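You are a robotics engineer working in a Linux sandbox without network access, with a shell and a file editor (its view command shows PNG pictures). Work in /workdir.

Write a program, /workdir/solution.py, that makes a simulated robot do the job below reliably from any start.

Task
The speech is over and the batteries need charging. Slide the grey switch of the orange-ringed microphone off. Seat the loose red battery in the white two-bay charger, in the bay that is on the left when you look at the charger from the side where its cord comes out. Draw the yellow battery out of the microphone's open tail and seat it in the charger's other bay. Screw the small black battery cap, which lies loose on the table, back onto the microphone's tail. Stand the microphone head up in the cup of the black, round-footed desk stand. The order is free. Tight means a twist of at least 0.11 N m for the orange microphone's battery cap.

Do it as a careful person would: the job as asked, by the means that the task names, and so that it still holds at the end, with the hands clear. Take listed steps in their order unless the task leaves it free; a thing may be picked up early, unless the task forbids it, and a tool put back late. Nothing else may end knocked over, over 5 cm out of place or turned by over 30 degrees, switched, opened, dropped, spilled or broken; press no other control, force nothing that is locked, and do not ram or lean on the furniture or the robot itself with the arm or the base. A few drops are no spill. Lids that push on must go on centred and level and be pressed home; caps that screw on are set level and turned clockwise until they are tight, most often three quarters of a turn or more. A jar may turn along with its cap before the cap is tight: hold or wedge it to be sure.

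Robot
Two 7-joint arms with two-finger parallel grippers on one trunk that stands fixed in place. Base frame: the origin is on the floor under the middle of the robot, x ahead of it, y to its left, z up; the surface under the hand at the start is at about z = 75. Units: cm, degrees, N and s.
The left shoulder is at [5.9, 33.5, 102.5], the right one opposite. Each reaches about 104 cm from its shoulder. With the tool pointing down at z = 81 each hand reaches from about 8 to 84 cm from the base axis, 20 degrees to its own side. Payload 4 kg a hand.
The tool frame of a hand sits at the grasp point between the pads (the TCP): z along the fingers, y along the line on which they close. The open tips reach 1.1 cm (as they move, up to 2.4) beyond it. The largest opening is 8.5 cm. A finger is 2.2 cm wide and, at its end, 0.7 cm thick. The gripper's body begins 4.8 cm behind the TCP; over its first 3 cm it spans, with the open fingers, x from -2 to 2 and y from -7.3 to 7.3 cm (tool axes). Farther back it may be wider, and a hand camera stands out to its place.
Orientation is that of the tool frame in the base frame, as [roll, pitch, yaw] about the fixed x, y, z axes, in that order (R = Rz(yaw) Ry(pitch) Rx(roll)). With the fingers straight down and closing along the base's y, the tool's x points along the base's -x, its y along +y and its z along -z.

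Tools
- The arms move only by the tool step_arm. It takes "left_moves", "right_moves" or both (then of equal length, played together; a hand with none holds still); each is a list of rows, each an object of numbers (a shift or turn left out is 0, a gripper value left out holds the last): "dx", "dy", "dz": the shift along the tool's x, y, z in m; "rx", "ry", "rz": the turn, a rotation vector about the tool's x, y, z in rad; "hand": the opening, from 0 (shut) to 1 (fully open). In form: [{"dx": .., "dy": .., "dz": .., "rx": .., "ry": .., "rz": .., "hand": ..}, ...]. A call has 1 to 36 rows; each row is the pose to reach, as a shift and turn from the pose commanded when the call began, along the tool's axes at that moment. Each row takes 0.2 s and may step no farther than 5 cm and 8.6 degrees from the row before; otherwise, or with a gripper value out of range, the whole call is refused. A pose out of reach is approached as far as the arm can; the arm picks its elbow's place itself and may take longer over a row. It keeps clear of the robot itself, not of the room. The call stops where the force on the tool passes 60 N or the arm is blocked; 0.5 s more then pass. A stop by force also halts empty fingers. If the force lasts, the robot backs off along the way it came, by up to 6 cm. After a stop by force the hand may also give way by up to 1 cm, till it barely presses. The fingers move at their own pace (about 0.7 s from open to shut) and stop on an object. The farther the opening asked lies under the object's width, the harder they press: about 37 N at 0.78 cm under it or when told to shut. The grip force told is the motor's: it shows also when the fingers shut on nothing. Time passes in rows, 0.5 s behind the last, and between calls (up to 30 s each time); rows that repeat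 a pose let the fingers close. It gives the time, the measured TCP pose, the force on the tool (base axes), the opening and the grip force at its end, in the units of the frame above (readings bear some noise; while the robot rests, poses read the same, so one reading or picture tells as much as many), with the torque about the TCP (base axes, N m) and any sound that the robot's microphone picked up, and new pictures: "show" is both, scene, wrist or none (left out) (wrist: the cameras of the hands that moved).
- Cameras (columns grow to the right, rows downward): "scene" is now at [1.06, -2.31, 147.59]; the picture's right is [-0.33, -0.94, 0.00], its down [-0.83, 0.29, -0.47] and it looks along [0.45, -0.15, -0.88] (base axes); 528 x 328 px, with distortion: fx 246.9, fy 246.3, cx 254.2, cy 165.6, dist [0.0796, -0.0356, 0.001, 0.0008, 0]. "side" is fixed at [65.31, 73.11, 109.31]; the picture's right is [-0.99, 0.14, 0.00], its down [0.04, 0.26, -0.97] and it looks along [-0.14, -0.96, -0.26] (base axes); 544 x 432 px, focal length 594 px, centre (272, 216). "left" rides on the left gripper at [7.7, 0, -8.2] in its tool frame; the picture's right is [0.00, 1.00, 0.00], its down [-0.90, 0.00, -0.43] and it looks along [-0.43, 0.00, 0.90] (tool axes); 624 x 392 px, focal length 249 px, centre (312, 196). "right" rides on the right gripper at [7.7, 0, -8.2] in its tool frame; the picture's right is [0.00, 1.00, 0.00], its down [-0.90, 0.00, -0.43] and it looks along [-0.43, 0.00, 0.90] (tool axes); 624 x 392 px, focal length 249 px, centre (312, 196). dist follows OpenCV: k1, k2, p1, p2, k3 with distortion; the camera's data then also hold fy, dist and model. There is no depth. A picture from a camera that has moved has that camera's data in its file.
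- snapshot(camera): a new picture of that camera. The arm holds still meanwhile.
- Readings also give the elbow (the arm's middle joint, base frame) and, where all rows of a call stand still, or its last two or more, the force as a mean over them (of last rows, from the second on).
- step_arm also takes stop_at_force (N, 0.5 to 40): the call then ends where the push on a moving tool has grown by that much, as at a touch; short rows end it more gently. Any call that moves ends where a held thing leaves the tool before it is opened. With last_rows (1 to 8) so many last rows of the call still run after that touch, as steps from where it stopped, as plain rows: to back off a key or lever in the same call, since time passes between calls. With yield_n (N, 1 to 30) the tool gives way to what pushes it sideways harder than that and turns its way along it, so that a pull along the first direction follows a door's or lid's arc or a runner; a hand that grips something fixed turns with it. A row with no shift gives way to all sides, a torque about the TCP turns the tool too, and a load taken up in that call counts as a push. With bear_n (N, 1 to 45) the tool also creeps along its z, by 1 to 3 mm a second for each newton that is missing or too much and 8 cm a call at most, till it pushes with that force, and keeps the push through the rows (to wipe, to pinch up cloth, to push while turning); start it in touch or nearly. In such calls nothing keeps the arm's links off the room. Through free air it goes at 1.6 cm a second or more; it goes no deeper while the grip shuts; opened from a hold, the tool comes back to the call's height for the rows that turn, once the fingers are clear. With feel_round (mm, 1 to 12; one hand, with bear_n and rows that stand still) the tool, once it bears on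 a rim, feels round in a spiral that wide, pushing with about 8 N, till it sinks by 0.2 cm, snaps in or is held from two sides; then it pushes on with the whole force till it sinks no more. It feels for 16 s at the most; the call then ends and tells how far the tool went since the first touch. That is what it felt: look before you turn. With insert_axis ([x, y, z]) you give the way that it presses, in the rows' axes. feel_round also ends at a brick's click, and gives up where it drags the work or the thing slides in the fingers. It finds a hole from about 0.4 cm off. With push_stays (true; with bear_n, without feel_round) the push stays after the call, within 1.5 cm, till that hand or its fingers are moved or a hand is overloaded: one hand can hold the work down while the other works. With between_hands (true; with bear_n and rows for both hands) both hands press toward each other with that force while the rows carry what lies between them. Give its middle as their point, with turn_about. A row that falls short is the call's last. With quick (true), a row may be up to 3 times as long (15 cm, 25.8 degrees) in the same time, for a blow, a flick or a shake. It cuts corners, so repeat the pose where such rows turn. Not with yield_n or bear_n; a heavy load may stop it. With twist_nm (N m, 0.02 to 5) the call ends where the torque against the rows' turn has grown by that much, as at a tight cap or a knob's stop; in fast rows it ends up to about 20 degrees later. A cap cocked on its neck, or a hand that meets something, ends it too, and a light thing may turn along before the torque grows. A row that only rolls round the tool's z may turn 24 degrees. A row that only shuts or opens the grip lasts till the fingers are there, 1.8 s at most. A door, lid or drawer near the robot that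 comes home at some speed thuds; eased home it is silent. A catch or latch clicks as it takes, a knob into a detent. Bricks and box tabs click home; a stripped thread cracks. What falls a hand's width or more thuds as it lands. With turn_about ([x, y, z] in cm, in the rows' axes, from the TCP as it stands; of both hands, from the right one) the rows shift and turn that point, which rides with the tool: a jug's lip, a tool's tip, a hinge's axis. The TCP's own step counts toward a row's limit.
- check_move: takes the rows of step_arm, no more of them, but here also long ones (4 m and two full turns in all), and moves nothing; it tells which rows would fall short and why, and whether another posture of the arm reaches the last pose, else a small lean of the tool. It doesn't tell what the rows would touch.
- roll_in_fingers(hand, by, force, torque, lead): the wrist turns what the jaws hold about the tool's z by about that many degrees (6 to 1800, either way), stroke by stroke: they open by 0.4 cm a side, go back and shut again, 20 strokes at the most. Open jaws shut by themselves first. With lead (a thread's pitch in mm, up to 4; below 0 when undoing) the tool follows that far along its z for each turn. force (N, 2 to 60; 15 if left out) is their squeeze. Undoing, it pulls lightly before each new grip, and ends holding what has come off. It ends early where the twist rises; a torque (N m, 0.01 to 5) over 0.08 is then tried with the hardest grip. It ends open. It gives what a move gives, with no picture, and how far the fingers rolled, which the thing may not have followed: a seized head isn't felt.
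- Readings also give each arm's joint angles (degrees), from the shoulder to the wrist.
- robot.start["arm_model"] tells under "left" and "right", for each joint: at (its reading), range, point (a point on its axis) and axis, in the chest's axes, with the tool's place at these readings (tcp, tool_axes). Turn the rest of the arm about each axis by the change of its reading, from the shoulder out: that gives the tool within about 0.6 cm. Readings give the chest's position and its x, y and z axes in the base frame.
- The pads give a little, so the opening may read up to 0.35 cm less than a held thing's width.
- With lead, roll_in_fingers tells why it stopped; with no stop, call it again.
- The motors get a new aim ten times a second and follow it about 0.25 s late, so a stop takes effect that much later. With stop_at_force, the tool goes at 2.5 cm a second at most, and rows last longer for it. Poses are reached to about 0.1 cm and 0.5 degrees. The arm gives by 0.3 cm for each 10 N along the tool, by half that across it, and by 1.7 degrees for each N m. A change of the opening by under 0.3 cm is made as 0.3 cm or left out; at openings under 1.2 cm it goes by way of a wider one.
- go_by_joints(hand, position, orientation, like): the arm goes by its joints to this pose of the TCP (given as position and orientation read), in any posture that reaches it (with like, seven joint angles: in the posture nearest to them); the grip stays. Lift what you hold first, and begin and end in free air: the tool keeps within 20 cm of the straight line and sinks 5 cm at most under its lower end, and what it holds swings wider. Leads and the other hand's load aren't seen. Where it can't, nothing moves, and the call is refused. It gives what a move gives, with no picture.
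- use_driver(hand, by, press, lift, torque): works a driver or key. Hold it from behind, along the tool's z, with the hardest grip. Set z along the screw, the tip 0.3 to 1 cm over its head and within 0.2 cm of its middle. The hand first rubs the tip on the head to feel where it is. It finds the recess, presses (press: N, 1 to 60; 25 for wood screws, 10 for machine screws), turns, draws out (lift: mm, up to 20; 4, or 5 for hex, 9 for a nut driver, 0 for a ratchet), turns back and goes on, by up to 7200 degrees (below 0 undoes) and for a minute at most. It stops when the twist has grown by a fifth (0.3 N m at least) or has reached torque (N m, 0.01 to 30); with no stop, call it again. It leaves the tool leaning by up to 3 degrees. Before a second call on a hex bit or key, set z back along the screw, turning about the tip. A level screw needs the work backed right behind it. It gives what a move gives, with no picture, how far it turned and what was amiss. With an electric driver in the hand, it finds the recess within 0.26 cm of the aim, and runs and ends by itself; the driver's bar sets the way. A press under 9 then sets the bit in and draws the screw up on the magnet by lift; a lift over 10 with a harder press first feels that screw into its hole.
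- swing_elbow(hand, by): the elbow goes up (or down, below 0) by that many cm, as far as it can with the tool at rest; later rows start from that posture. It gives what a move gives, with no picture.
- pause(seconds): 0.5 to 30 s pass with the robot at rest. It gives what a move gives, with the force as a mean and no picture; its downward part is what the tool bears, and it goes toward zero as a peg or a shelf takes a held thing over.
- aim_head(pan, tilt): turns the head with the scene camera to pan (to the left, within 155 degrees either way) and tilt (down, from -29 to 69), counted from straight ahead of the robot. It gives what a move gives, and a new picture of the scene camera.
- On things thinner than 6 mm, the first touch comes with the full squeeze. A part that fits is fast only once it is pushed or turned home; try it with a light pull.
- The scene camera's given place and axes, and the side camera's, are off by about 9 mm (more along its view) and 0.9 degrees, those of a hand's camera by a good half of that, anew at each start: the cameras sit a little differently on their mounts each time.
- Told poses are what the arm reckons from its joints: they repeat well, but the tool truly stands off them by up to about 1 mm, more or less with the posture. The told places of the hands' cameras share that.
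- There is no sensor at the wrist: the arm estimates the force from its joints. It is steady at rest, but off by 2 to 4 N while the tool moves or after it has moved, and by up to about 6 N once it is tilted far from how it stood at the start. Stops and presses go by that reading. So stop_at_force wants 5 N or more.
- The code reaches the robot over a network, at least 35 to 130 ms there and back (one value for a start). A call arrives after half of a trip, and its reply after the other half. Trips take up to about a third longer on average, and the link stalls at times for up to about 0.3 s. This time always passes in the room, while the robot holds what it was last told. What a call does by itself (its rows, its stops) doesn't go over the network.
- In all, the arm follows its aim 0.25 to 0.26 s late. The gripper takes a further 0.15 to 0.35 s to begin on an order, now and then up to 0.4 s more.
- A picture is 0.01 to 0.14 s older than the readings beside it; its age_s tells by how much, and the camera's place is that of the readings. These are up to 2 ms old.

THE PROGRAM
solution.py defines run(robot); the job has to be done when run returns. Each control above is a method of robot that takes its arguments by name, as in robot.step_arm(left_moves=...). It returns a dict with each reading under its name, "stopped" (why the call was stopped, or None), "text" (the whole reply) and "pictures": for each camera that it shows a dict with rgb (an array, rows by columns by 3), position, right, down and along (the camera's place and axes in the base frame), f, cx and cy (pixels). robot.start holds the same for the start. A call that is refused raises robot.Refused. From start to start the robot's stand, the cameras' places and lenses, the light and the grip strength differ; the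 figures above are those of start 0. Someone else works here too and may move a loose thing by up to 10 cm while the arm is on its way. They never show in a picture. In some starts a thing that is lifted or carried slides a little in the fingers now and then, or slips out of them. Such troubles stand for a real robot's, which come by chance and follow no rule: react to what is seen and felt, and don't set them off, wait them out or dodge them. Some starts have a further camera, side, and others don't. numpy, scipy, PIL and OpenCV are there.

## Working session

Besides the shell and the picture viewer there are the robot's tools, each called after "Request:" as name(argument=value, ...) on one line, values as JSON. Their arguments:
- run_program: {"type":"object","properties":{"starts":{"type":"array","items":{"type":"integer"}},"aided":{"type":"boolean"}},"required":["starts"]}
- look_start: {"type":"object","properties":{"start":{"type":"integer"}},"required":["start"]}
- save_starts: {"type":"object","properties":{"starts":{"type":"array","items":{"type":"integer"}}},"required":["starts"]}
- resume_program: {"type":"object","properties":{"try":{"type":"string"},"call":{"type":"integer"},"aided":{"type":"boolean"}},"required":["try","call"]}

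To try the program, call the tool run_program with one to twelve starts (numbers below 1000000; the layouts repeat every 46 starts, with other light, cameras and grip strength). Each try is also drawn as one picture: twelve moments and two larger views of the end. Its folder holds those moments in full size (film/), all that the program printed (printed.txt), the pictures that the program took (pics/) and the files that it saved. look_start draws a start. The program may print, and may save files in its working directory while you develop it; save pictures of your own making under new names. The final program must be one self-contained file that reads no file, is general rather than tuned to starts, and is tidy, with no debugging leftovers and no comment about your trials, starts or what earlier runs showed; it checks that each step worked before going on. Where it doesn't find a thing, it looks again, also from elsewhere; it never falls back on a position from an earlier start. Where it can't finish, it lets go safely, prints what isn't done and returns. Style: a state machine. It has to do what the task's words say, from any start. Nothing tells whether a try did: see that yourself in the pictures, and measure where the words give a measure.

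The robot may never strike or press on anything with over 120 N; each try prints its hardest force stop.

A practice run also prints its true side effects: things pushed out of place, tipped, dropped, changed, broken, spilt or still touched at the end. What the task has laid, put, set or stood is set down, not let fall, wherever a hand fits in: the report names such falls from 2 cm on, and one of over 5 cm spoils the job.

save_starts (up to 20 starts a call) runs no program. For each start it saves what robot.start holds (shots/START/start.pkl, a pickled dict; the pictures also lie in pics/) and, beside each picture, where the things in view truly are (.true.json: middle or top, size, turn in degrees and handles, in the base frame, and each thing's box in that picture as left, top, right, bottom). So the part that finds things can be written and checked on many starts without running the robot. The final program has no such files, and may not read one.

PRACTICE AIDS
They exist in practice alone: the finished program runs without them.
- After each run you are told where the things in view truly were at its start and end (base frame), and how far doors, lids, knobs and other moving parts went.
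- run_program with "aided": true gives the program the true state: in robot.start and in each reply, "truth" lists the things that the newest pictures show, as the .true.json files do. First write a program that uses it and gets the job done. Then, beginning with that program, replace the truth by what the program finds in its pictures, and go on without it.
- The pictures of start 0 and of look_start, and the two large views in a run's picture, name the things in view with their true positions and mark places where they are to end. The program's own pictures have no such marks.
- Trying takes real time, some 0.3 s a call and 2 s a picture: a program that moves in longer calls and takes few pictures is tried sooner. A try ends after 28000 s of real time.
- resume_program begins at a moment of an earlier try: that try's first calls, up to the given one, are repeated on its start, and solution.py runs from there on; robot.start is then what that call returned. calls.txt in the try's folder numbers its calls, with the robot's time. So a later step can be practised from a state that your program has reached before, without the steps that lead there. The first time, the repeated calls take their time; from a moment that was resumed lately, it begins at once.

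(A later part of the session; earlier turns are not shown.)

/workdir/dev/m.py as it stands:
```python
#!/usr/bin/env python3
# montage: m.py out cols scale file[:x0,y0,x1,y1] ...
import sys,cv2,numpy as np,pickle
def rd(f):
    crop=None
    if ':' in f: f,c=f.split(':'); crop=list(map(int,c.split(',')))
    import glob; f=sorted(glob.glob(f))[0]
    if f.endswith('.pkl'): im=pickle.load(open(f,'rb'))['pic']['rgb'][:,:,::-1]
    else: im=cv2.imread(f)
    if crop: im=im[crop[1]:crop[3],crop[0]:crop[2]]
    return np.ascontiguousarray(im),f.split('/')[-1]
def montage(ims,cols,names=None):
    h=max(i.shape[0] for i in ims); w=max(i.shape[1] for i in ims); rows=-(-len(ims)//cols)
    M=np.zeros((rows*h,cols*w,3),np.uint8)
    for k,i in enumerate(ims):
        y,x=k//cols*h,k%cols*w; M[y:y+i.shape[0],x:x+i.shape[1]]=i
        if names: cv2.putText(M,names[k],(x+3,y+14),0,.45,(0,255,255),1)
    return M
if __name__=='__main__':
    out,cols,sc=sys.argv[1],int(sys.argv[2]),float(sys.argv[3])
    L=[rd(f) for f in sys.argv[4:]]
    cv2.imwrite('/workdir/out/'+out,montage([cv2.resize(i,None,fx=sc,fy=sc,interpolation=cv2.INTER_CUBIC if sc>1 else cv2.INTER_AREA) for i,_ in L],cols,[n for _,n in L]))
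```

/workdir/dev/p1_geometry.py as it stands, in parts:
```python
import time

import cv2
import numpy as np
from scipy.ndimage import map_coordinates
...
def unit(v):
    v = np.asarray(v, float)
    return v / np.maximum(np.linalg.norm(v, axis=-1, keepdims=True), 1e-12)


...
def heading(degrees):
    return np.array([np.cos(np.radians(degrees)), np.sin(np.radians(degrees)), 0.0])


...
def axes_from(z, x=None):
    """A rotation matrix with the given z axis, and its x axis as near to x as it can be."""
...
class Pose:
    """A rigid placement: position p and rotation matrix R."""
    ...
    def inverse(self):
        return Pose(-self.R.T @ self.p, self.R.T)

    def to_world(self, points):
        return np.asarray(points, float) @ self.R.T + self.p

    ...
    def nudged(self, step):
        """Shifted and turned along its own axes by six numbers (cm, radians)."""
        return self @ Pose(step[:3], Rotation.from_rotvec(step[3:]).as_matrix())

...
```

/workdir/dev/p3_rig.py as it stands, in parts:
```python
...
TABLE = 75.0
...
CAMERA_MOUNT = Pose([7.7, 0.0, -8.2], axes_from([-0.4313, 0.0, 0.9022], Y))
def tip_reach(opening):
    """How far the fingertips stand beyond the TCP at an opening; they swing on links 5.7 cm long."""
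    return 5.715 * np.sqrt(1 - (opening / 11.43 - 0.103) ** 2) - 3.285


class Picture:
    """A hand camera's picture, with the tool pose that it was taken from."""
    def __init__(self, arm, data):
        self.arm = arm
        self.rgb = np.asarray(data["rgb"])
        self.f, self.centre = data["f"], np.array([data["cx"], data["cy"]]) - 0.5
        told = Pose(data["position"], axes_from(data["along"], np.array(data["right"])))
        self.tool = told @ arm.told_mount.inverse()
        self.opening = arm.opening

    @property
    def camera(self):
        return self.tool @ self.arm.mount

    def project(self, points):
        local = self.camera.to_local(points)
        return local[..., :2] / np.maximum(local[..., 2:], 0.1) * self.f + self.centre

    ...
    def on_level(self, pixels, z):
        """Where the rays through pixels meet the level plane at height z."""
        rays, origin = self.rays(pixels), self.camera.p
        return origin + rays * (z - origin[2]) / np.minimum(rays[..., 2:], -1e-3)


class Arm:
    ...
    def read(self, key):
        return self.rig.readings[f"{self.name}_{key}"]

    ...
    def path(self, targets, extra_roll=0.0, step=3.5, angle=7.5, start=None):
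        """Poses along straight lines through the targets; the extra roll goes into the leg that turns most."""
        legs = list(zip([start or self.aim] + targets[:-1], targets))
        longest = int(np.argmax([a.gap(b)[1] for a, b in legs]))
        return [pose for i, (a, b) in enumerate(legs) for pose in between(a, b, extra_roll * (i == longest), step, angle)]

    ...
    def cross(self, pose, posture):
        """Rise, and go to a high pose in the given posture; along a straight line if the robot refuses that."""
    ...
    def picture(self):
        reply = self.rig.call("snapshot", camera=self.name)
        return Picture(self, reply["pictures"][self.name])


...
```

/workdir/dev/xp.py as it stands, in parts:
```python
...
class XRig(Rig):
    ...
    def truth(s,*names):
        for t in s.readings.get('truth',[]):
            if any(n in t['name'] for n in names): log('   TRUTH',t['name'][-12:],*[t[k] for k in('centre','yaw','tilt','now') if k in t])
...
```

Request:
run_program(starts=[16,22,38,48,57,58], aided=true)

```text
start 16: the program ran to its end; ended at 113 s after 61 calls; force stops 0; side effects: none; picture: runs/017_start16/film.png
truly, at the start (base frame, cm): orange microphone switch middle [65.0, -21.9, 79.3], slid to 1.0 (shut 0.0, open 1.0); rechargeable cell middle [60.4, 2.5, 75.7], turned -170.0 degrees; right charger bay top [48.0, 6.7, 76.8], turned 90.0 degrees; rechargeable cell middle [65.0, -12.0, 76.6], turned -90.0 degrees; left charger bay top [48.0, 1.3, 76.8], turned 90.0 degrees; orange-ringed microphone middle [65.0, -21.3, 77.1], turned -90.0 degrees; cup of the desk stand top [82.0, 10.0, 77.0], turned 180.0 degrees; reset key middle [46.0, -41.2, 80.8], slid to -0.0 (shut 0.0, open 0.2); pen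 pot middle [32.0, 27.0, 79.9], turned 180.0 degrees; cell charger middle [48.0, 4.0, 76.5], turned 90.0 degrees; charger cord middle [33.2, 6.3, 76.5]; applause cassette middle [53.2, 21.0, 75.6], turned -90.0 degrees; timer plug middle [30.0, -20.0, 79.2], turned 180.0 degrees; start and stop key middle [46.0, -45.8, 80.8], slid to -0.0 (shut 0.0, open 0.2); timer cord middle [34.0, -29.9, 76.5]; ballot box lid middle [35.1, 45.0, 89.5], turned to -0.0 degrees (shut 0.0, open 105.0)
truly, at the end (base frame, cm): orange microphone switch middle [65.0, -21.9, 79.3], slid to 1.0 (shut 0.0, open 1.0); rechargeable cell middle [60.4, 2.5, 75.7], turned -170.0 degrees; right charger bay top [48.0, 6.7, 76.8], turned 90.0 degrees; rechargeable cell middle [65.0, -12.0, 76.6], turned -90.0 degrees; left charger bay top [48.0, 1.3, 76.8], turned 90.0 degrees; orange-ringed microphone middle [65.0, -21.3, 77.1], turned -90.0 degrees; cup of the desk stand top [82.0, 10.0, 77.0], turned 180.0 degrees; orange microphone's battery cap middle [75.0, -7.0, 76.8], turned 180.0 degrees; ballot box lid middle [35.1, 45.0, 89.5], turned to -0.0 degrees (shut 0.0, open 105.0); ballot box middle [35.0, 45.0, 82.0], turned 90.0 degrees; cell charger middle [48.0, 4.0, 76.5], turned 90.0 degrees; reset key middle [46.0, -41.2, 80.8], slid to -0.0 (shut 0.0, open 0.2); pen pot middle [32.0, 27.0, 79.9], turned 180.0 degrees; start and stop key middle [46.0, -45.8, 80.8], slid to -0.0 (shut 0.0, open 0.2); timer cord middle [34.0, -29.9, 76.5]; microphone desk stand middle [82.0, 10.0, 79.7], turned 180.0 degrees
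truly, parts that move: orange microphone switch slides from 0 (shut) to 10 (open) mm: 10 at the start, 10 to 10 on the way, 10 at the end; reset key slides from 0 (shut) to 2 (open) mm: -0 at the start, -0 to -0 on the way, -0 at the end; start and stop key slides from 0 (shut) to 2 (open) mm: -0 at the start, -0 to -0 on the way, -0 at the end; ballot box lid turns from 0 (shut) to 105 (open) degrees: -0 at the start, -0 to -0 on the way, -0 at the end; ink pad lid turns from 0 (shut) to 175 (open) degrees: 175 at the start, 175 to 175 on the way, 175 at the end; timer power switch slides from 0 (shut) to 12 (open) mm: 0 at the start, 0 to 0 on the way, 0 at the end

start 22: the program ran to its end; ended at 115 s after 61 calls; force stops 0; side effects: none; picture: runs/017_start22/film.png
truly, at the start (base frame, cm): orange microphone switch middle [70.0, -16.9, 79.3], slid to 1.0 (shut 0.0, open 1.0); rechargeable cell middle [65.4, 7.5, 75.7], turned -170.0 degrees; right charger bay top [53.0, 11.7, 76.8], turned 90.0 degrees; rechargeable cell middle [70.0, -7.0, 76.6], turned -90.0 degrees; left charger bay top [53.0, 6.3, 76.8], turned 90.0 degrees; orange-ringed microphone middle [70.0, -16.3, 77.1], turned -90.0 degrees; cup of the desk stand top [87.0, 15.0, 77.0], turned 180.0 degrees; timer plug middle [35.0, -15.0, 79.2], turned 180.0 degrees; charger plug middle [35.0, -5.0, 79.2], turned 180.0 degrees; pen pot middle [37.0, 32.0, 79.9], turned 180.0 degrees; timer cord middle [39.0, -24.9, 76.5]; charger cord middle [38.2, 11.3, 76.5]; reset key middle [51.0, -36.2, 80.8], slid to -0.0 (shut 0.0, open 0.2); ballot box lid middle [40.1, 50.0, 89.5], turned to -0.0 degrees (shut 0.0, open 105.0); cell charger middle [53.0, 9.0, 76.5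], turned 90.0 degrees; start and stop key middle [51.0, -40.8, 80.8], slid to -0.0 (shut 0.0, open 0.2)
truly, at the end (base frame, cm): orange microphone switch middle [70.0, -16.9, 79.3], slid to 1.0 (shut 0.0, open 1.0); rechargeable cell middle [65.4, 7.5, 75.7], turned -170.0 degrees; right charger bay top [53.0, 11.7, 76.8], turned 90.0 degrees; rechargeable cell middle [70.0, -7.0, 76.6], turned -90.0 degrees; left charger bay top [53.0, 6.3, 76.8], turned 90.0 degrees; orange-ringed microphone middle [70.0, -16.3, 77.1], turned -90.0 degrees; cup of the desk stand top [87.0, 15.0, 77.0], turned 180.0 degrees; orange microphone's battery cap middle [80.0, -2.0, 76.8], turned 180.0 degrees; ballot box lid middle [40.1, 50.0, 89.5], turned to -0.0 degrees (shut 0.0, open 105.0); timer power switch middle [55.9, -36.6, 77.5], slid to 0.0 (shut 0.0, open 1.2); cell charger middle [53.0, 9.0, 76.5], turned 90.0 degrees; pen pot middle [37.0, 32.0, 79.9], turned 180.0 degrees; reset key middle [51.0, -36.2, 80.8], slid to -0.0 (shut 0.0, open 0.2); ballot box middle [40.0, 50.0, 82.0], turned 90.0 degrees; start and stop key middle [51.0, -40.8, 80.8], slid to -0.0 (shut 0.0, open 0.2); timer cord middle [39.0, -24.9, 76.5]
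truly, parts that move: orange microphone switch slides from 0 (shut) to 10 (open) mm: 10 at the start, 10 to 10 on the way, 10 at the end; reset key slides from 0 (shut) to 2 (open) mm: -0 at the start, -0 to -0 on the way, -0 at the end; ballot box lid turns from 0 (shut) to 105 (open) degrees: -0 at the start, -0 to -0 on the way, -0 at the end; start and stop key slides from 0 (shut) to 2 (open) mm: -0 at the start, -0 to -0 on the way, -0 at the end; speech length dial turns from 0 (shut) to 180 (open) degrees: 0 at the start, 0 to 0 on the way, 0 at the end; timer power switch slides from 0 (shut) to 12 (open) mm: 0 at the start, 0 to 0 on the way, 0 at the end; ink pad lid turns from 0 (shut) to 175 (open) degrees: 175 at the start, 175 to 175 on the way, 175 at the end

start 38: the program ran to its end; ended at 115 s after 62 calls; force stops 0; side effects: none; picture: runs/017_start38/film.png
truly, at the start (base frame, cm): orange microphone switch middle [65.0, -11.9, 79.3], slid to 1.0 (shut 0.0, open 1.0); rechargeable cell middle [60.4, 12.5, 75.7], turned -170.0 degrees; right charger bay top [48.0, 16.7, 76.8], turned 90.0 degrees; rechargeable cell middle [65.0, -2.0, 76.6], turned -90.0 degrees; left charger bay top [48.0, 11.3, 76.8], turned 90.0 degrees; orange-ringed microphone middle [65.0, -11.3, 77.1], turned -90.0 degrees; cup of the desk stand top [82.0, 20.0, 77.0], turned 180.0 degrees; timer plug middle [30.0, -10.0, 79.2], turned 180.0 degrees; reset key middle [46.0, -31.2, 80.8], slid to -0.0 (shut 0.0, open 0.2); timer cord middle [34.0, -19.9, 76.5]; charger plug middle [30.0, 0.0, 79.2], turned 180.0 degrees; start and stop key middle [46.0, -35.8, 80.8], slid to -0.0 (shut 0.0, open 0.2); cell charger middle [48.0, 14.0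, 76.5], turned 90.0 degrees; charger cord middle [33.2, 16.3, 76.5]; pen pot middle [32.0, 37.0, 79.9], turned 180.0 degrees; applause cassette middle [53.2, 31.0, 75.6], turned -90.0 degrees
truly, at the end (base frame, cm): orange microphone switch middle [65.0, -11.9, 79.3], slid to 1.0 (shut 0.0, open 1.0); rechargeable cell middle [60.4, 12.5, 75.7], turned -170.0 degrees; right charger bay top [48.0, 16.7, 76.8], turned 90.0 degrees; rechargeable cell middle [65.0, -2.0, 76.6], turned -90.0 degrees; left charger bay top [48.0, 11.3, 76.8], turned 90.0 degrees; orange-ringed microphone middle [65.0, -11.3, 77.1], turned -90.0 degrees; cup of the desk stand top [82.0, 20.0, 77.0], turned 180.0 degrees; orange microphone's battery cap middle [75.0, 3.0, 76.8], turned 180.0 degrees; ballot box lid middle [35.1, 55.0, 89.5], turned to -0.0 degrees (shut 0.0, open 105.0); cell charger middle [48.0, 14.0, 76.5], turned 90.0 degrees; pen pot middle [32.0, 37.0, 79.9], turned 180.0 degrees; reset key middle [46.0, -31.2, 80.8], slid to -0.0 (shut 0.0, open 0.2); ballot box middle [35.0, 55.0, 82.0], turned 90.0 degrees; start and stop key middle [46.0, -35.8, 80.8], slid to -0.0 (shut 0.0, open 0.2); timer cord middle [34.0, -19.9, 76.5]; microphone desk stand middle [82.0, 20.0, 79.7], turned 180.0 degrees
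truly, parts that move: orange microphone switch slides from 0 (shut) to 10 (open) mm: 10 at the start, 10 to 10 on the way, 10 at the end; reset key slides from 0 (shut) to 2 (open) mm: -0 at the start, -0 to -0 on the way, -0 at the end; start and stop key slides from 0 (shut) to 2 (open) mm: -0 at the start, -0 to -0 on the way, -0 at the end; speech length dial turns from 0 (shut) to 180 (open) degrees: 0 at the start, 0 to 0 on the way, 0 at the end; ballot box lid turns from 0 (shut) to 105 (open) degrees: -0 at the start, -0 to -0 on the way, -0 at the end; timer power switch slides from 0 (shut) to 12 (open) mm: 0 at the start, 0 to 0 on the way, 0 at the end; ink pad lid turns from 0 (shut) to 175 (open) degrees: 175 at the start, 175 to 175 on the way, 175 at the end

start 48: the program ran to its end; ended at 115 s after 61 calls; force stops 0; side effects: none; picture: runs/017_start48/film.png
truly, at the start (base frame, cm): orange microphone switch middle [70.0, -16.9, 79.3], slid to 1.0 (shut 0.0, open 1.0); rechargeable cell middle [65.4, 7.5, 75.7], turned -170.0 degrees; right charger bay top [53.0, 11.7, 76.8], turned 90.0 degrees; rechargeable cell middle [70.0, -7.0, 76.6], turned -90.0 degrees; left charger bay top [53.0, 6.3, 76.8], turned 90.0 degrees; orange-ringed microphone middle [70.0, -16.2, 77.1], turned -90.0 degrees; cup of the desk stand top [87.0, 15.0, 77.0], turned 180.0 degrees; pen pot middle [37.0, 32.0, 79.9], turned 180.0 degrees; charger cord middle [38.2, 11.4, 76.5]; timer plug middle [35.0, -15.0, 79.2], turned 180.0 degrees; cell charger middle [53.0, 9.0, 76.5], turned 90.0 degrees; timer cord middle [39.0, -24.9, 76.5]; charger plug middle [35.0, -5.0, 79.2], turned -180.0 degrees; reset key middle [51.0, -36.2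, 80.8], slid to -0.0 (shut 0.0, open 0.2); ballot box lid middle [40.1, 50.0, 89.5], turned to -0.0 degrees (shut 0.0, open 105.0); applause cassette middle [58.2, 26.0, 75.6], turned -90.0 degrees
truly, at the end (base frame, cm): orange microphone switch middle [70.0, -16.9, 79.3], slid to 1.0 (shut 0.0, open 1.0); rechargeable cell middle [65.4, 7.5, 75.7], turned -170.0 degrees; right charger bay top [53.0, 11.7, 76.8], turned 90.0 degrees; rechargeable cell middle [70.0, -7.0, 76.6], turned -90.0 degrees; left charger bay top [53.0, 6.3, 76.8], turned 90.0 degrees; orange-ringed microphone middle [70.0, -16.2, 77.1], turned -90.0 degrees; cup of the desk stand top [87.0, 15.0, 77.0], turned 180.0 degrees; orange microphone's battery cap middle [80.0, -2.0, 76.8], turned -180.0 degrees; ballot box lid middle [40.1, 50.0, 89.5], turned to -0.0 degrees (shut 0.0, open 105.0); cell charger middle [53.0, 9.0, 76.5], turned 90.0 degrees; pen pot middle [37.0, 32.0, 79.9], turned 180.0 degrees; reset key middle [51.0, -36.2, 80.8], slid to -0.0 (shut 0.0, open 0.2); ballot box middle [40.0, 50.0, 82.0], turned 90.0 degrees; start and stop key middle [51.0, -40.8, 80.8], slid to -0.0 (shut 0.0, open 0.2); timer cord middle [39.0, -24.9, 76.5]; microphone desk stand middle [87.0, 15.0, 79.7], turned 180.0 degrees
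truly, parts that move: orange microphone switch slides from 0 (shut) to 10 (open) mm: 10 at the start, 10 to 10 on the way, 10 at the end; reset key slides from 0 (shut) to 2 (open) mm: -0 at the start, -0 to -0 on the way, -0 at the end; ballot box lid turns from 0 (shut) to 105 (open) degrees: -0 at the start, -0 to -0 on the way, -0 at the end; start and stop key slides from 0 (shut) to 2 (open) mm: -0 at the start, -0 to -0 on the way, -0 at the end; speech length dial turns from 0 (shut) to 180 (open) degrees: 0 at the start, 0 to 0 on the way, 0 at the end; ink pad lid turns from 0 (shut) to 175 (open) degrees: 175 at the start, 175 to 175 on the way, 175 at the end; timer power switch slides from 0 (shut) to 12 (open) mm: 0 at the start, 0 to 0 on the way, 0 at the end

start 57: the program ran to its end; ended at 115 s after 61 calls; force stops 0; side effects: none; picture: runs/017_start57/film.png
truly, at the start (base frame, cm): orange microphone switch middle [65.0, -21.9, 79.3], slid to 1.0 (shut 0.0, open 1.0); rechargeable cell middle [60.4, 2.5, 75.7], turned -170.0 degrees; right charger bay top [48.0, 6.7, 76.8], turned 90.0 degrees; rechargeable cell middle [65.0, -12.0, 76.6], turned -90.0 degrees; left charger bay top [48.0, 1.3, 76.8], turned 90.0 degrees; orange-ringed microphone middle [65.0, -21.3, 77.1], turned -90.0 degrees; cup of the desk stand top [82.0, 10.0, 77.0], turned 180.0 degrees; reset key middle [46.0, -41.2, 80.8], slid to -0.0 (shut 0.0, open 0.2); start and stop key middle [46.0, -45.8, 80.8], slid to -0.0 (shut 0.0, open 0.2); timer cord middle [34.0, -29.9, 76.5]; timer plug middle [30.0, -20.0, 79.2], turned 180.0 degrees; pen pot middle [32.0, 27.0, 79.9], turned 180.0 degrees; cell charger middle [48.0, 4.0, 76.5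], turned 90.0 degrees; charger cord middle [33.2, 6.3, 76.5]; speech timer middle [43.0, -51.0, 79.3], turned 90.0 degrees; applause cassette middle [53.2, 21.0, 75.6], turned -90.0 degrees
truly, at the end (base frame, cm): orange microphone switch middle [65.0, -21.9, 79.3], slid to 1.0 (shut 0.0, open 1.0); rechargeable cell middle [60.4, 2.5, 75.7], turned -170.0 degrees; right charger bay top [48.0, 6.7, 76.8], turned 90.0 degrees; rechargeable cell middle [65.0, -12.0, 76.6], turned -90.0 degrees; left charger bay top [48.0, 1.3, 76.8], turned 90.0 degrees; orange-ringed microphone middle [65.0, -21.3, 77.1], turned -90.0 degrees; cup of the desk stand top [82.0, 10.0, 77.0], turned 180.0 degrees; orange microphone's battery cap middle [75.0, -7.0, 76.8], turned 180.0 degrees; ballot box lid middle [35.1, 45.0, 89.5], turned to -0.0 degrees (shut 0.0, open 105.0); ballot box middle [35.0, 45.0, 82.0], turned 90.0 degrees; cell charger middle [48.0, 4.0, 76.5], turned 90.0 degrees; reset key middle [46.0, -41.2, 80.8], slid to -0.0 (shut 0.0, open 0.2); pen pot middle [32.0, 27.0, 79.9], turned 180.0 degrees; start and stop key middle [46.0, -45.8, 80.8], slid to -0.0 (shut 0.0, open 0.2); timer cord middle [34.0, -29.9, 76.5]; microphone desk stand middle [82.0, 10.0, 79.7], turned 180.0 degrees
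truly, parts that move: orange microphone switch slides from 0 (shut) to 10 (open) mm: 10 at the start, 10 to 10 on the way, 10 at the end; reset key slides from 0 (shut) to 2 (open) mm: -0 at the start, -0 to -0 on the way, -0 at the end; start and stop key slides from 0 (shut) to 2 (open) mm: -0 at the start, -0 to -0 on the way, -0 at the end; speech length dial turns from 0 (shut) to 180 (open) degrees: 0 at the start, 0 to 0 on the way, 0 at the end; ink pad lid turns from 0 (shut) to 175 (open) degrees: 175 at the start, 175 to 175 on the way, 175 at the end; ballot box lid turns from 0 (shut) to 105 (open) degrees: -0 at the start, -0 to -0 on the way, -0 at the end; timer power switch slides from 0 (shut) to 12 (open) mm: 0 at the start, 0 to 0 on the way, 0 at the end

start 58: the program ran to its end; ended at 117 s after 62 calls; force stops 0; side effects: none; picture: runs/017_start58/film.png
truly, at the start (base frame, cm): orange microphone switch middle [70.0, -16.9, 79.3], slid to 1.0 (shut 0.0, open 1.0); rechargeable cell middle [65.4, 7.5, 75.7], turned -170.0 degrees; right charger bay top [53.0, 11.7, 76.8], turned 90.0 degrees; rechargeable cell middle [70.0, -7.0, 76.6], turned -90.0 degrees; left charger bay top [53.0, 6.3, 76.8], turned 90.0 degrees; orange-ringed microphone middle [70.0, -16.2, 77.1], turned -90.0 degrees; cup of the desk stand top [87.0, 15.0, 77.0], turned 180.0 degrees; timer plug middle [35.0, -15.0, 79.2], turned 180.0 degrees; pen pot middle [37.0, 32.0, 79.9], turned 180.0 degrees; applause cassette middle [58.2, 26.0, 75.6], turned -90.0 degrees; charger plug middle [35.0, -5.0, 79.2], turned -180.0 degrees; cell charger middle [53.0, 9.0, 76.5], turned 90.0 degrees; charger cord middle [38.2, 11.4, 76.5];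 ballot box lid middle [40.1, 50.0, 89.5], turned to -0.0 degrees (shut 0.0, open 105.0); timer cord middle [39.0, -24.9, 76.5]; rubber stamp middle [71.0, 20.0, 78.8], turned -90.0 degrees
truly, at the end (base frame, cm): orange microphone switch middle [70.0, -16.9, 79.3], slid to 1.0 (shut 0.0, open 1.0); rechargeable cell middle [65.4, 7.5, 75.7], turned -170.0 degrees; right charger bay top [53.0, 11.7, 76.8], turned 90.0 degrees; rechargeable cell middle [70.0, -7.0, 76.6], turned -90.0 degrees; left charger bay top [53.0, 6.3, 76.8], turned 90.0 degrees; orange-ringed microphone middle [70.0, -16.2, 77.1], turned -90.0 degrees; cup of the desk stand top [87.0, 15.0, 77.0], turned 180.0 degrees; orange microphone's battery cap middle [80.0, -2.0, 76.8], turned -180.0 degrees; ballot box lid middle [40.1, 50.0, 89.5], turned to -0.0 degrees (shut 0.0, open 105.0); cell charger middle [53.0, 9.0, 76.5], turned 90.0 degrees; pen pot middle [37.0, 32.0, 79.9], turned 180.0 degrees; reset key middle [51.0, -36.2, 80.8], slid to -0.0 (shut 0.0, open 0.2); ballot box middle [40.0, 50.0, 82.0], turned 90.0 degrees; start and stop key middle [51.0, -40.8, 80.8], slid to -0.0 (shut 0.0, open 0.2); timer cord middle [39.0, -24.9, 76.5]; rubber stamp middle [71.0, 20.0, 78.8], turned -90.0 degrees
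truly, parts that move: orange microphone switch slides from 0 (shut) to 10 (open) mm: 10 at the start, 10 to 10 on the way, 10 at the end; ballot box lid turns from 0 (shut) to 105 (open) degrees: -0 at the start, -0 to -0 on the way, -0 at the end; reset key slides from 0 (shut) to 2 (open) mm: -0 at the start, -0 to -0 on the way, -0 at the end; start and stop key slides from 0 (shut) to 2 (open) mm: -0 at the start, -0 to -0 on the way, -0 at the end; speech length dial turns from 0 (shut) to 180 (open) degrees: 0 at the start, 0 to 0 on the way, 0 at the end; ink pad lid turns from 0 (shut) to 175 (open) degrees: 175 at the start, 175 to 175 on the way, 175 at the end; timer power switch slides from 0 (shut) to 12 (open) mm: 0 at the start, 0 to 0 on the way, 0 at the end
```

```bash
cd /workdir
python3 dev/m.py a.png 4 0.62 runs/017_start57/snap_*.pkl
```

```text
(no output)
```

View /workdir/out/a.png

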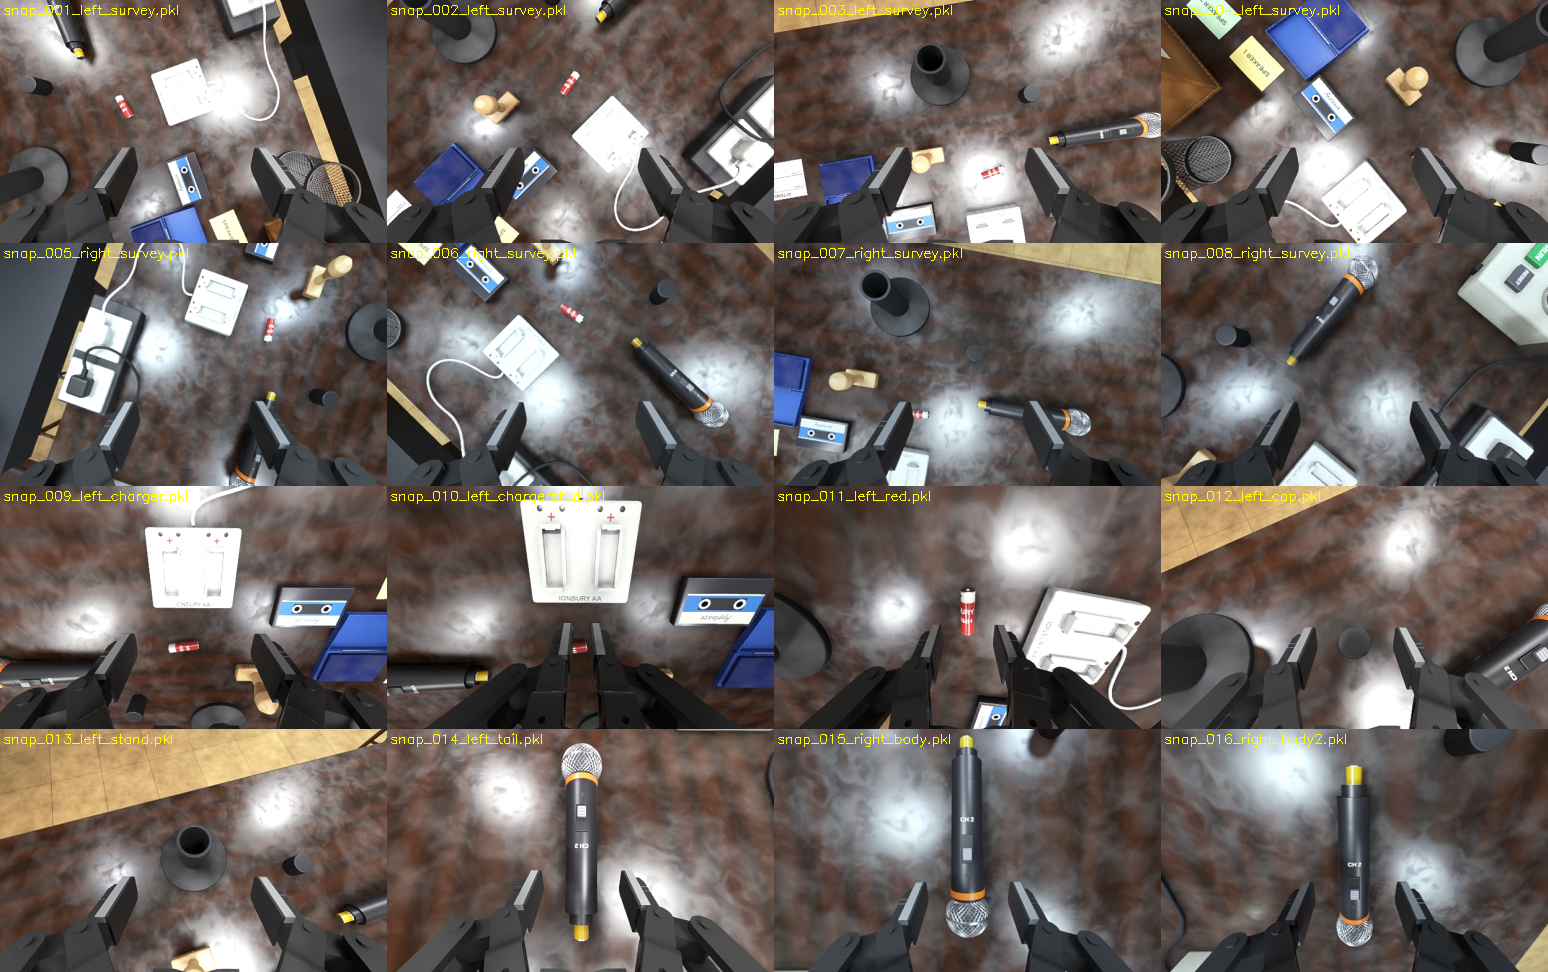

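```bash
cd /workdir; cat > dev/off.py <<'EOF'
# offline helpers: load recorded snaps as Pictures
import pickle,glob,sys,os
for f in sorted(glob.glob('/workdir/dev/p[1-6]_*.py')): exec(compile(open(f).read(),f,'exec'))
np.set_printoptions(precision=2,suppress=True,linewidth=170)
sys.path.insert(0,'/workdir/dev'); from m import montage
class FA:
    def __init__(s,name): s.name=name; s.mount=s.told_mount=CAMERA_MOUNT; s.opening=8.5
RUNS=sorted(glob.glob('/workdir/runs/01[567]_start*')); RUNS=[r for r in RUNS if os.path.exists(r+'/truth.pkl')]
def load(run,calib=True):
    arms={h:FA(h) for h in('left','right')}; P=[]
    if calib and os.path.exists(run+'/mounts.pkl'):
        for h,(p,R) in pickle.load(open(run+'/mounts.pkl','rb')).items(): arms[h].mount=Pose(p,R)
    for f in sorted(glob.glob(run+'/snap_*.pkl')):
        d=pickle.load(open(f,'rb')); _,n,h,tag=os.path.basename(f)[:-4].split('_'); a=arms[h]; a.opening=d['st'][h+'_grip_width']
        p=Picture(a,d['pic']); p.tag=tag; p.st=d['st']; P.append(p)
    T=pickle.load(open(run+'/truth.pkl','rb')) if os.path.exists(run+'/truth.pkl') else None
    return arms,P,T
def save(name,ims,cols,names=None): cv2.imwrite('/workdir/out/'+name,montage([np.ascontiguousarray(i[:,:,::-1]) if i.ndim==3 else cv2.cvtColor(i,cv2.COLOR_GRAY2BGR) for i in ims],cols,names))
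EOF
cat > /tmp/t.py <<'EOF'
exec(open('/workdir/dev/off.py').read())
arms,P,T=load(RUNS[7])
for p in P[:16:3]:
    st=p.st;h=p.arm.name
    tool=Pose(st[h+'_position'],Rotation.from_euler('xyz',st[h+'_orientation'],True).as_matrix())
    m=tool.inverse()@p.camera; print(m.p,m.z.round(4)*100,np.degrees(Rotation.from_matrix(CAMERA_MOUNT.R.T@m.R).as_rotvec()))
g=np.stack(np.meshgrid(np.arange(25,95,.15),np.arange(-35,35,.15),indexing='ij'),-1); g=np.concatenate([g,np.full_like(g[...,:1],75)],-1)
ims=[]
for p in (P[1],P[2],P[5]):
    px=p.project(g).astype(np.float32); o=cv2.remap(p.rgb,px[...,0],px[...,1],1).astype(np.float32)
    bp=lambda a:cv2.GaussianBlur(a,(0,0),1.2)-cv2.GaussianBlur(a,(0,0),6)
    ims+=[o.astype(np.uint8),np.clip(128+bp(np.log(o.mean(2)+10))*600,0,255).astype(np.uint8),np.clip(128+bp(o[...,0]-o[...,2])*12,0,255).astype(np.uint8)]
save('a.png',ims,3)
EOF
python3 /tmp/t.py
```

```text
[ 7.69 -0.03 -8.17] [-43.02   0.    90.28] [0.07 0.   0.09]
[ 7.74  0.03 -8.18] [-43.04   0.07  90.26] [0.05 0.04 0.  ]
[ 7.64  0.07 -8.19] [-43.03   0.09  90.27] [0.07 0.05 0.09]
[ 7.67 -0.01 -8.2 ] [-43.07  -0.2   90.25] [ 0.04 -0.12  0.01]
[ 7.75 -0.04 -8.17] [-42.95   0.12  90.31] [0.12 0.07 0.04]
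[ 7.6  -0.09 -8.15] [-43.13  -0.01  90.22] [-0.   -0.01  0.03]
```

View /workdir/out/a.png

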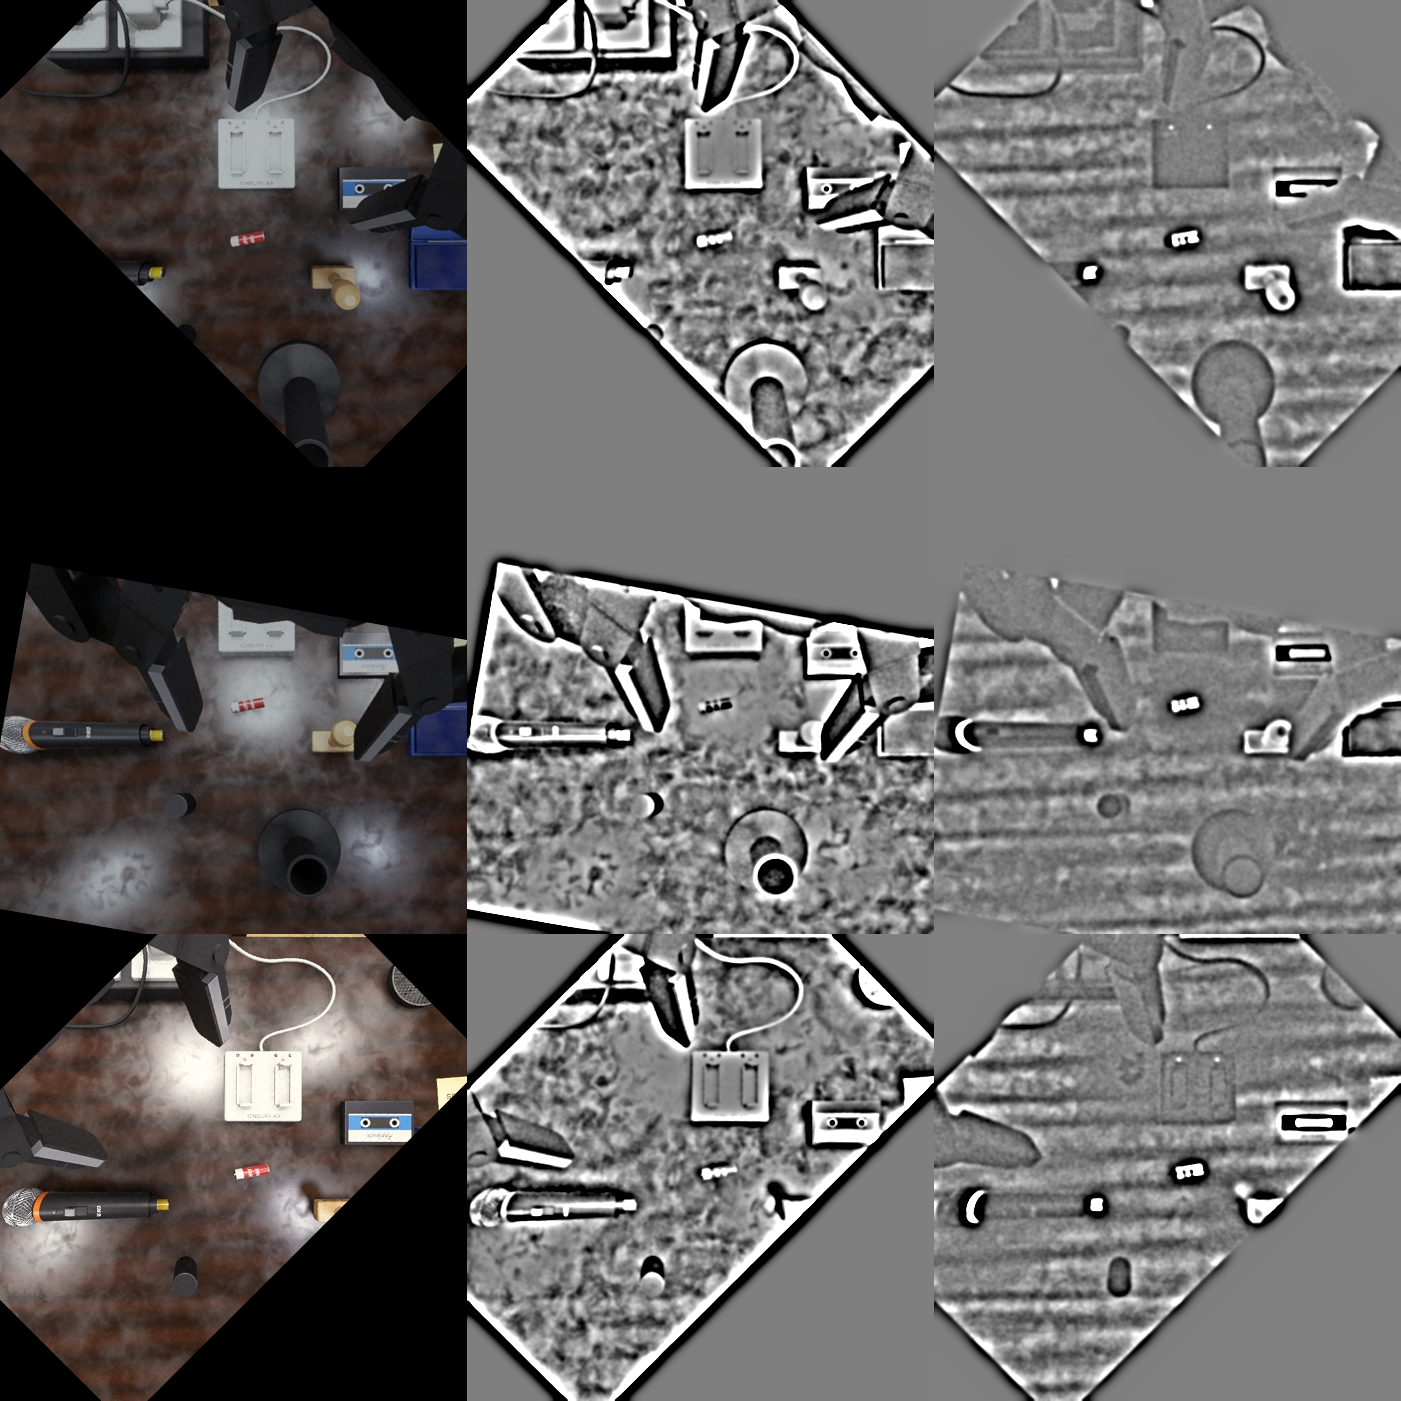

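```bash
cd /workdir; cat > /tmp/t.py <<'EOF'
exec(open('/workdir/dev/off.py').read())
def view_pose(target,direction,dist,up):
    cam=Pose(np.array(target,float)-unit(direction)*dist,axes_from(direction,np.cross(-np.array(up,float),direction)))
    return cam@CAMERA_MOUNT.inverse()
E=[];F=[]
for r in RUNS[5:]:
    arms,P,T=load(r)
    for i,p in enumerate(P[:8]):
        s=1 if i<4 else -1; x,y,h,z=((48,10,-110,108),(54,6,-45,106),(72,6,-10,108),(56,16,50,103))[i%4]
        c=view_pose([x,s*y,75],-Z,z-75,heading(s*h)); st=p.st;hn=p.arm.name
        tool=Pose(st[hn+'_position'],Rotation.from_euler('xyz',st[hn+'_orientation'],True).as_matrix())
        for L,t in((E,p.tool),(F,tool)):
            d=c.inverse()@t; L.append([*d.p,*np.degrees(Rotation.from_matrix(d.R).as_rotvec())])
np.set_printoptions(precision=3)
for L in(E,F): print(np.mean(L,0),np.std(L,0))
EOF
python3 /tmp/t.py
```

```text
[-0.009  0.008  0.048 -0.011 -0.021  0.02 ] [0.056 0.065 0.047 0.134 0.142 0.137]
[-0.008 -0.003  0.012  0.009 -0.067  0.001] [0.028 0.037 0.035 0.115 0.14  0.128]
```

```bash
cd /workdir; cat > dev/p4_calibration.py <<'EOF'
# ---------------------------------------------------------------- finding the cameras' true places

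def blur(image, sigma):
    return cv2.GaussianBlur(image, (0, 0), sigma)


class TableGrid:
    """A raster of points over the part of the table that the hands can work on."""

    def __init__(self, step, low=(20, -50), high=(100, 50)):
        self.step, self.low = step, np.array(low, float)
        self.xy = np.stack(np.meshgrid(*[np.arange(a, b, step) for a, b in zip(low, high)], indexing="ij"), -1)

    def points(self, z):
        return np.concatenate([self.xy, np.full_like(self.xy[..., :1], z)], -1)

    def view(self, picture, image, z=TABLE):
        """An image of a picture as seen from straight above on a level plane, and where that is valid."""
        pixels = picture.project(self.points(z)).astype(np.float32)
        clear = cv2.remap(picture.clear.astype(np.uint8), pixels, None, cv2.INTER_NEAREST) > 0
        return cv2.remap(image, pixels, None, cv2.INTER_LINEAR, borderMode=cv2.BORDER_REPLICATE), clear

    def index(self, points):
        cells = np.rint((np.asarray(points)[..., :2] - self.low) / self.step).astype(int)
        return tuple(np.moveaxis(np.clip(cells, 0, np.array(self.xy.shape[:2]) - 1), -1, 0))


def table_pattern(picture, grid):
    """The fine pattern of the table top at even contrast, and where it is seen."""
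    grey, clear = grid.view(picture, np.log(picture.rgb.astype(np.float32).mean(2) + 10))
    pattern = blur(grey, 1.0) - blur(grey, 3.5)
    pattern /= np.sqrt(blur(pattern ** 2, 4) + 0.004 ** 2)
    steep = unit(picture.camera.p - grid.points(TABLE))[..., 2] > 0.6
    return pattern, clear & steep


def match_patterns(first, second, reach, half=16):
    """Pairs of raster positions at which two table patterns show the same spot."""
    (a, a_seen), (b, b_seen) = first, second
    both = cv2.erode((a_seen & b_seen).astype(np.uint8), np.ones((2 * half + 1,) * 2, np.uint8), borderValue=0)
    edge, pairs = half + reach, []
    for i, j in np.argwhere(both[edge:-edge:half, edge:-edge:half]) * half + edge:
        score = cv2.matchTemplate(b[i - edge:i + edge + 1, j - edge:j + edge + 1],
                                  a[i - half:i + half + 1, j - half:j + half + 1], cv2.TM_CCOEFF_NORMED)
        u, v = np.unravel_index(np.argmax(score), score.shape)
        if score[u, v] > 0.6 and 0 < u < 2 * reach and 0 < v < 2 * reach:
            peak = [0.5 * (low - high) / (low - 2 * middle + high - 1e-9)
                    for low, middle, high in (score[u - 1:u + 2, v], score[u, v - 1:v + 2])]
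            pairs.append([(i, j), (i + u - reach + peak[0], j + v - reach + peak[1])])
    return np.array(pairs, float).reshape(-1, 2, 2)


def calibrate(pictures):
    """Correct the hand cameras' mounts so that all pictures agree about the pattern on the table top.
    Gives the disagreement that remains."""
    grid = TableGrid(0.14)
    arms = list(dict.fromkeys(picture.arm for picture in pictures))
    shifts = np.zeros(6 * len(arms))
    spread = np.tile([0.5, 0.5, 0.5, 0.01, 0.01, 0.01], len(arms))
    for reach, tolerance in ((20, 0.3), (5, 0.08)):
        patterns = [table_pattern(picture, grid) for picture in pictures]
        matches = []
        for (a, first), (b, second) in combinations(zip(pictures, patterns), 2):
            spots = grid.low + grid.step * match_patterns(first, second, reach)
            spots = np.concatenate([spots, np.full((len(spots), 2, 1), TABLE)], 2)
            matches.append((a, a.project(spots[:, 0]), b, b.project(spots[:, 1])))

        def disagreement(shifts):
            for arm, shift in zip(arms, shifts.reshape(-1, 6)):
                arm.mount = CAMERA_MOUNT.nudged(shift)
            return np.concatenate([(a.on_level(u, TABLE) - b.on_level(v, TABLE))[:, :2].ravel()
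                                   for a, u, b, v in matches] + [0.05 * shifts / spread])

        shifts = least_squares(disagreement, shifts, loss="cauchy", f_scale=tolerance, x_scale=spread).x
        left_over = disagreement(shifts)
    return float(np.median(np.abs(left_over))) if len(left_over) > 200 else np.inf
EOF
python3 - <<'EOF'
s=open('/workdir/dev/p1_geometry.py').read()
s=s.replace("import time\n","import time\nfrom functools import cached_property\nfrom itertools import combinations, product\n")
open('/workdir/dev/p1_geometry.py','w').write(s)
s=open('/workdir/dev/p3_rig.py').read()
s=s.replace('''    def project(self, points):''','''    @cached_property
    def clear(self):
        """Which pixels the camera's own gripper leaves free."""
        inner, tip = self.opening / 2, tip_reach(self.opening)
        pad = [(x, y, z) for x in (-1.2, 1.2) for y, z in ((inner, tip), (inner + 0.9, tip), (inner, tip - 4.5),
                                                         (inner + 1.9, tip - 4.5))]
        links = [(x, y, z) for x in (-2, 2) for y, z in ((inner + 0.3, tip - 4), (inner + 3.6, tip - 4),
                                                        (0.6, -6.5), (7.5, -6.5))]
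        palm = [(x, y, z) for x in (-2, 2) for y in (0, 4) for z in (-4.8, -7)]
        mask = np.full(self.rgb.shape[:2], 1, np.uint8)
        for part, side in product((pad, links, palm), (1, -1)):
            corners = self.project(self.tool.to_world(np.array(part) * [1, side, 1]))
            cv2.fillConvexPoly(mask, cv2.convexHull(np.rint(corners).astype(np.int32)), 0)
        return cv2.erode(mask, np.ones((5, 5), np.uint8), borderValue=0) > 0

    def project(self, points):''').replace("        self.opening = arm.opening\n","        self.opening = arm.opening\n")
open('/workdir/dev/p3_rig.py','w').write(s)
EOF
cat > /tmp/t.py <<'EOF'
exec(open('/workdir/dev/off.py').read())
def view_pose(target,direction,dist,up):
    cam=Pose(np.array(target,float)-unit(direction)*dist,axes_from(direction,np.cross(-np.array(up,float),direction)))
    return cam@CAMERA_MOUNT.inverse()
for r in RUNS[5:10]:
  for mode in ('cam','tcp','cmd'):
    arms,P,T=load(r,False); S=P[:8]
    for i,p in enumerate(S):
        s=1 if i<4 else -1; x,y,h,z=((48,10,-110,108),(54,6,-45,106),(72,6,-10,108),(56,16,50,103))[i%4]
        st=p.st;hn=p.arm.name
        if mode=='cmd': p.tool=view_pose([x,s*y,75],-Z,z-75,heading(s*h))
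        if mode=='tcp': p.tool=Pose(st[hn+'_position'],Rotation.from_euler('xyz',st[hn+'_orientation'],True).as_matrix())
    t=time.time(); e=calibrate(S)
    o=[]
    for a in arms.values():
        d=CAMERA_MOUNT.inverse()@a.mount; o+=[d.p,np.degrees(Rotation.from_matrix(d.R).as_rotvec())]
    print(r[-7:],mode,round(e,3),*o,round(time.time()-t,1))
EOF
python3 /tmp/t.py
```

```text
_start6 cam 0.032 [-0.71 -0.51  0.35] [ 0.55  0.53 -0.29] [0.36 0.15 0.14] [ 0.33  0.01 -0.41] 2.7
_start6 tcp 0.028 [-0.75 -0.47  0.44] [ 0.6   0.6  -0.15] [0.42 0.11 0.31] [ 0.35 -0.06 -0.3 ] 2.5
_start6 cmd 0.067 [-0.62 -0.44  0.53] [ 0.53  0.4  -0.07] [0.42 0.05 0.4 ] [ 0.19 -0.06 -0.26] 2.6
_start7 cam 0.034 [-0.17 -0.37  0.35] [-0.38 -0.01  0.5 ] [ 0.16 -0.21 -0.6 ] [-0.04  0.08 -0.03] 2.6
_start7 tcp 0.035 [-0.22 -0.38  0.43] [-0.34  0.03  0.38] [ 0.14 -0.23 -0.46] [-0.06  0.1  -0.13] 2.7
_start7 cmd 0.08 [-0.2  -0.44  0.53] [-0.43  0.09  0.54] [ 0.19 -0.07 -0.37] [ 0.04  0.07 -0.05] 2.7
start16 cam 0.037 [-0.26  0.38 -0.18] [-0.06  0.16  0.62] [-0.16  0.07 -0.05] [0.08 0.18 0.03] 2.7
start16 tcp 0.035 [-0.3   0.32 -0.13] [-0.09  0.21  0.53] [-0.15  0.04  0.06] [ 0.07  0.14 -0.07] 2.7
start16 cmd 0.059 [-0.01  0.08 -0.12] [-0.53 -0.2   0.66] [-0.12  0.17  0.26] [0.3  0.11 0.1 ] 2.7
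start22 cam 0.028 [0.6  0.43 0.55] [-0.27 -0.19  0.14] [-0.02  0.45 -1.07] [ 0.12 -0.19 -0.11] 2.8
start22 tcp 0.027 [0.68 0.48 0.46] [-0.09 -0.26  0.14] [-0.05  0.42 -1.1 ] [ 0.22 -0.11 -0.12] 2.7
start22 cmd 0.06 [0.77 0.34 0.35] [-0.23 -0.42  0.28] [-0.08  0.49 -1.05] [ 0.37 -0.22  0.03] 2.7
start38 cam 0.041 [-0.04 -0.09 -0.27] [ 0.03  0.01 -0.28] [-0.02  0.12  0.49] [0.51 0.17 0.34] 2.6
start38 tcp 0.033 [-0.07 -0.19 -0.2 ] [-0.07  0.   -0.28] [0.01 0.15 0.64] [0.58 0.16 0.37] 2.7
start38 cmd 0.072 [-0.04 -0.27 -0.18] [-0.33  0.06 -0.23] [-0.12  0.21  0.71] [0.76 0.31 0.44] 2.8
```

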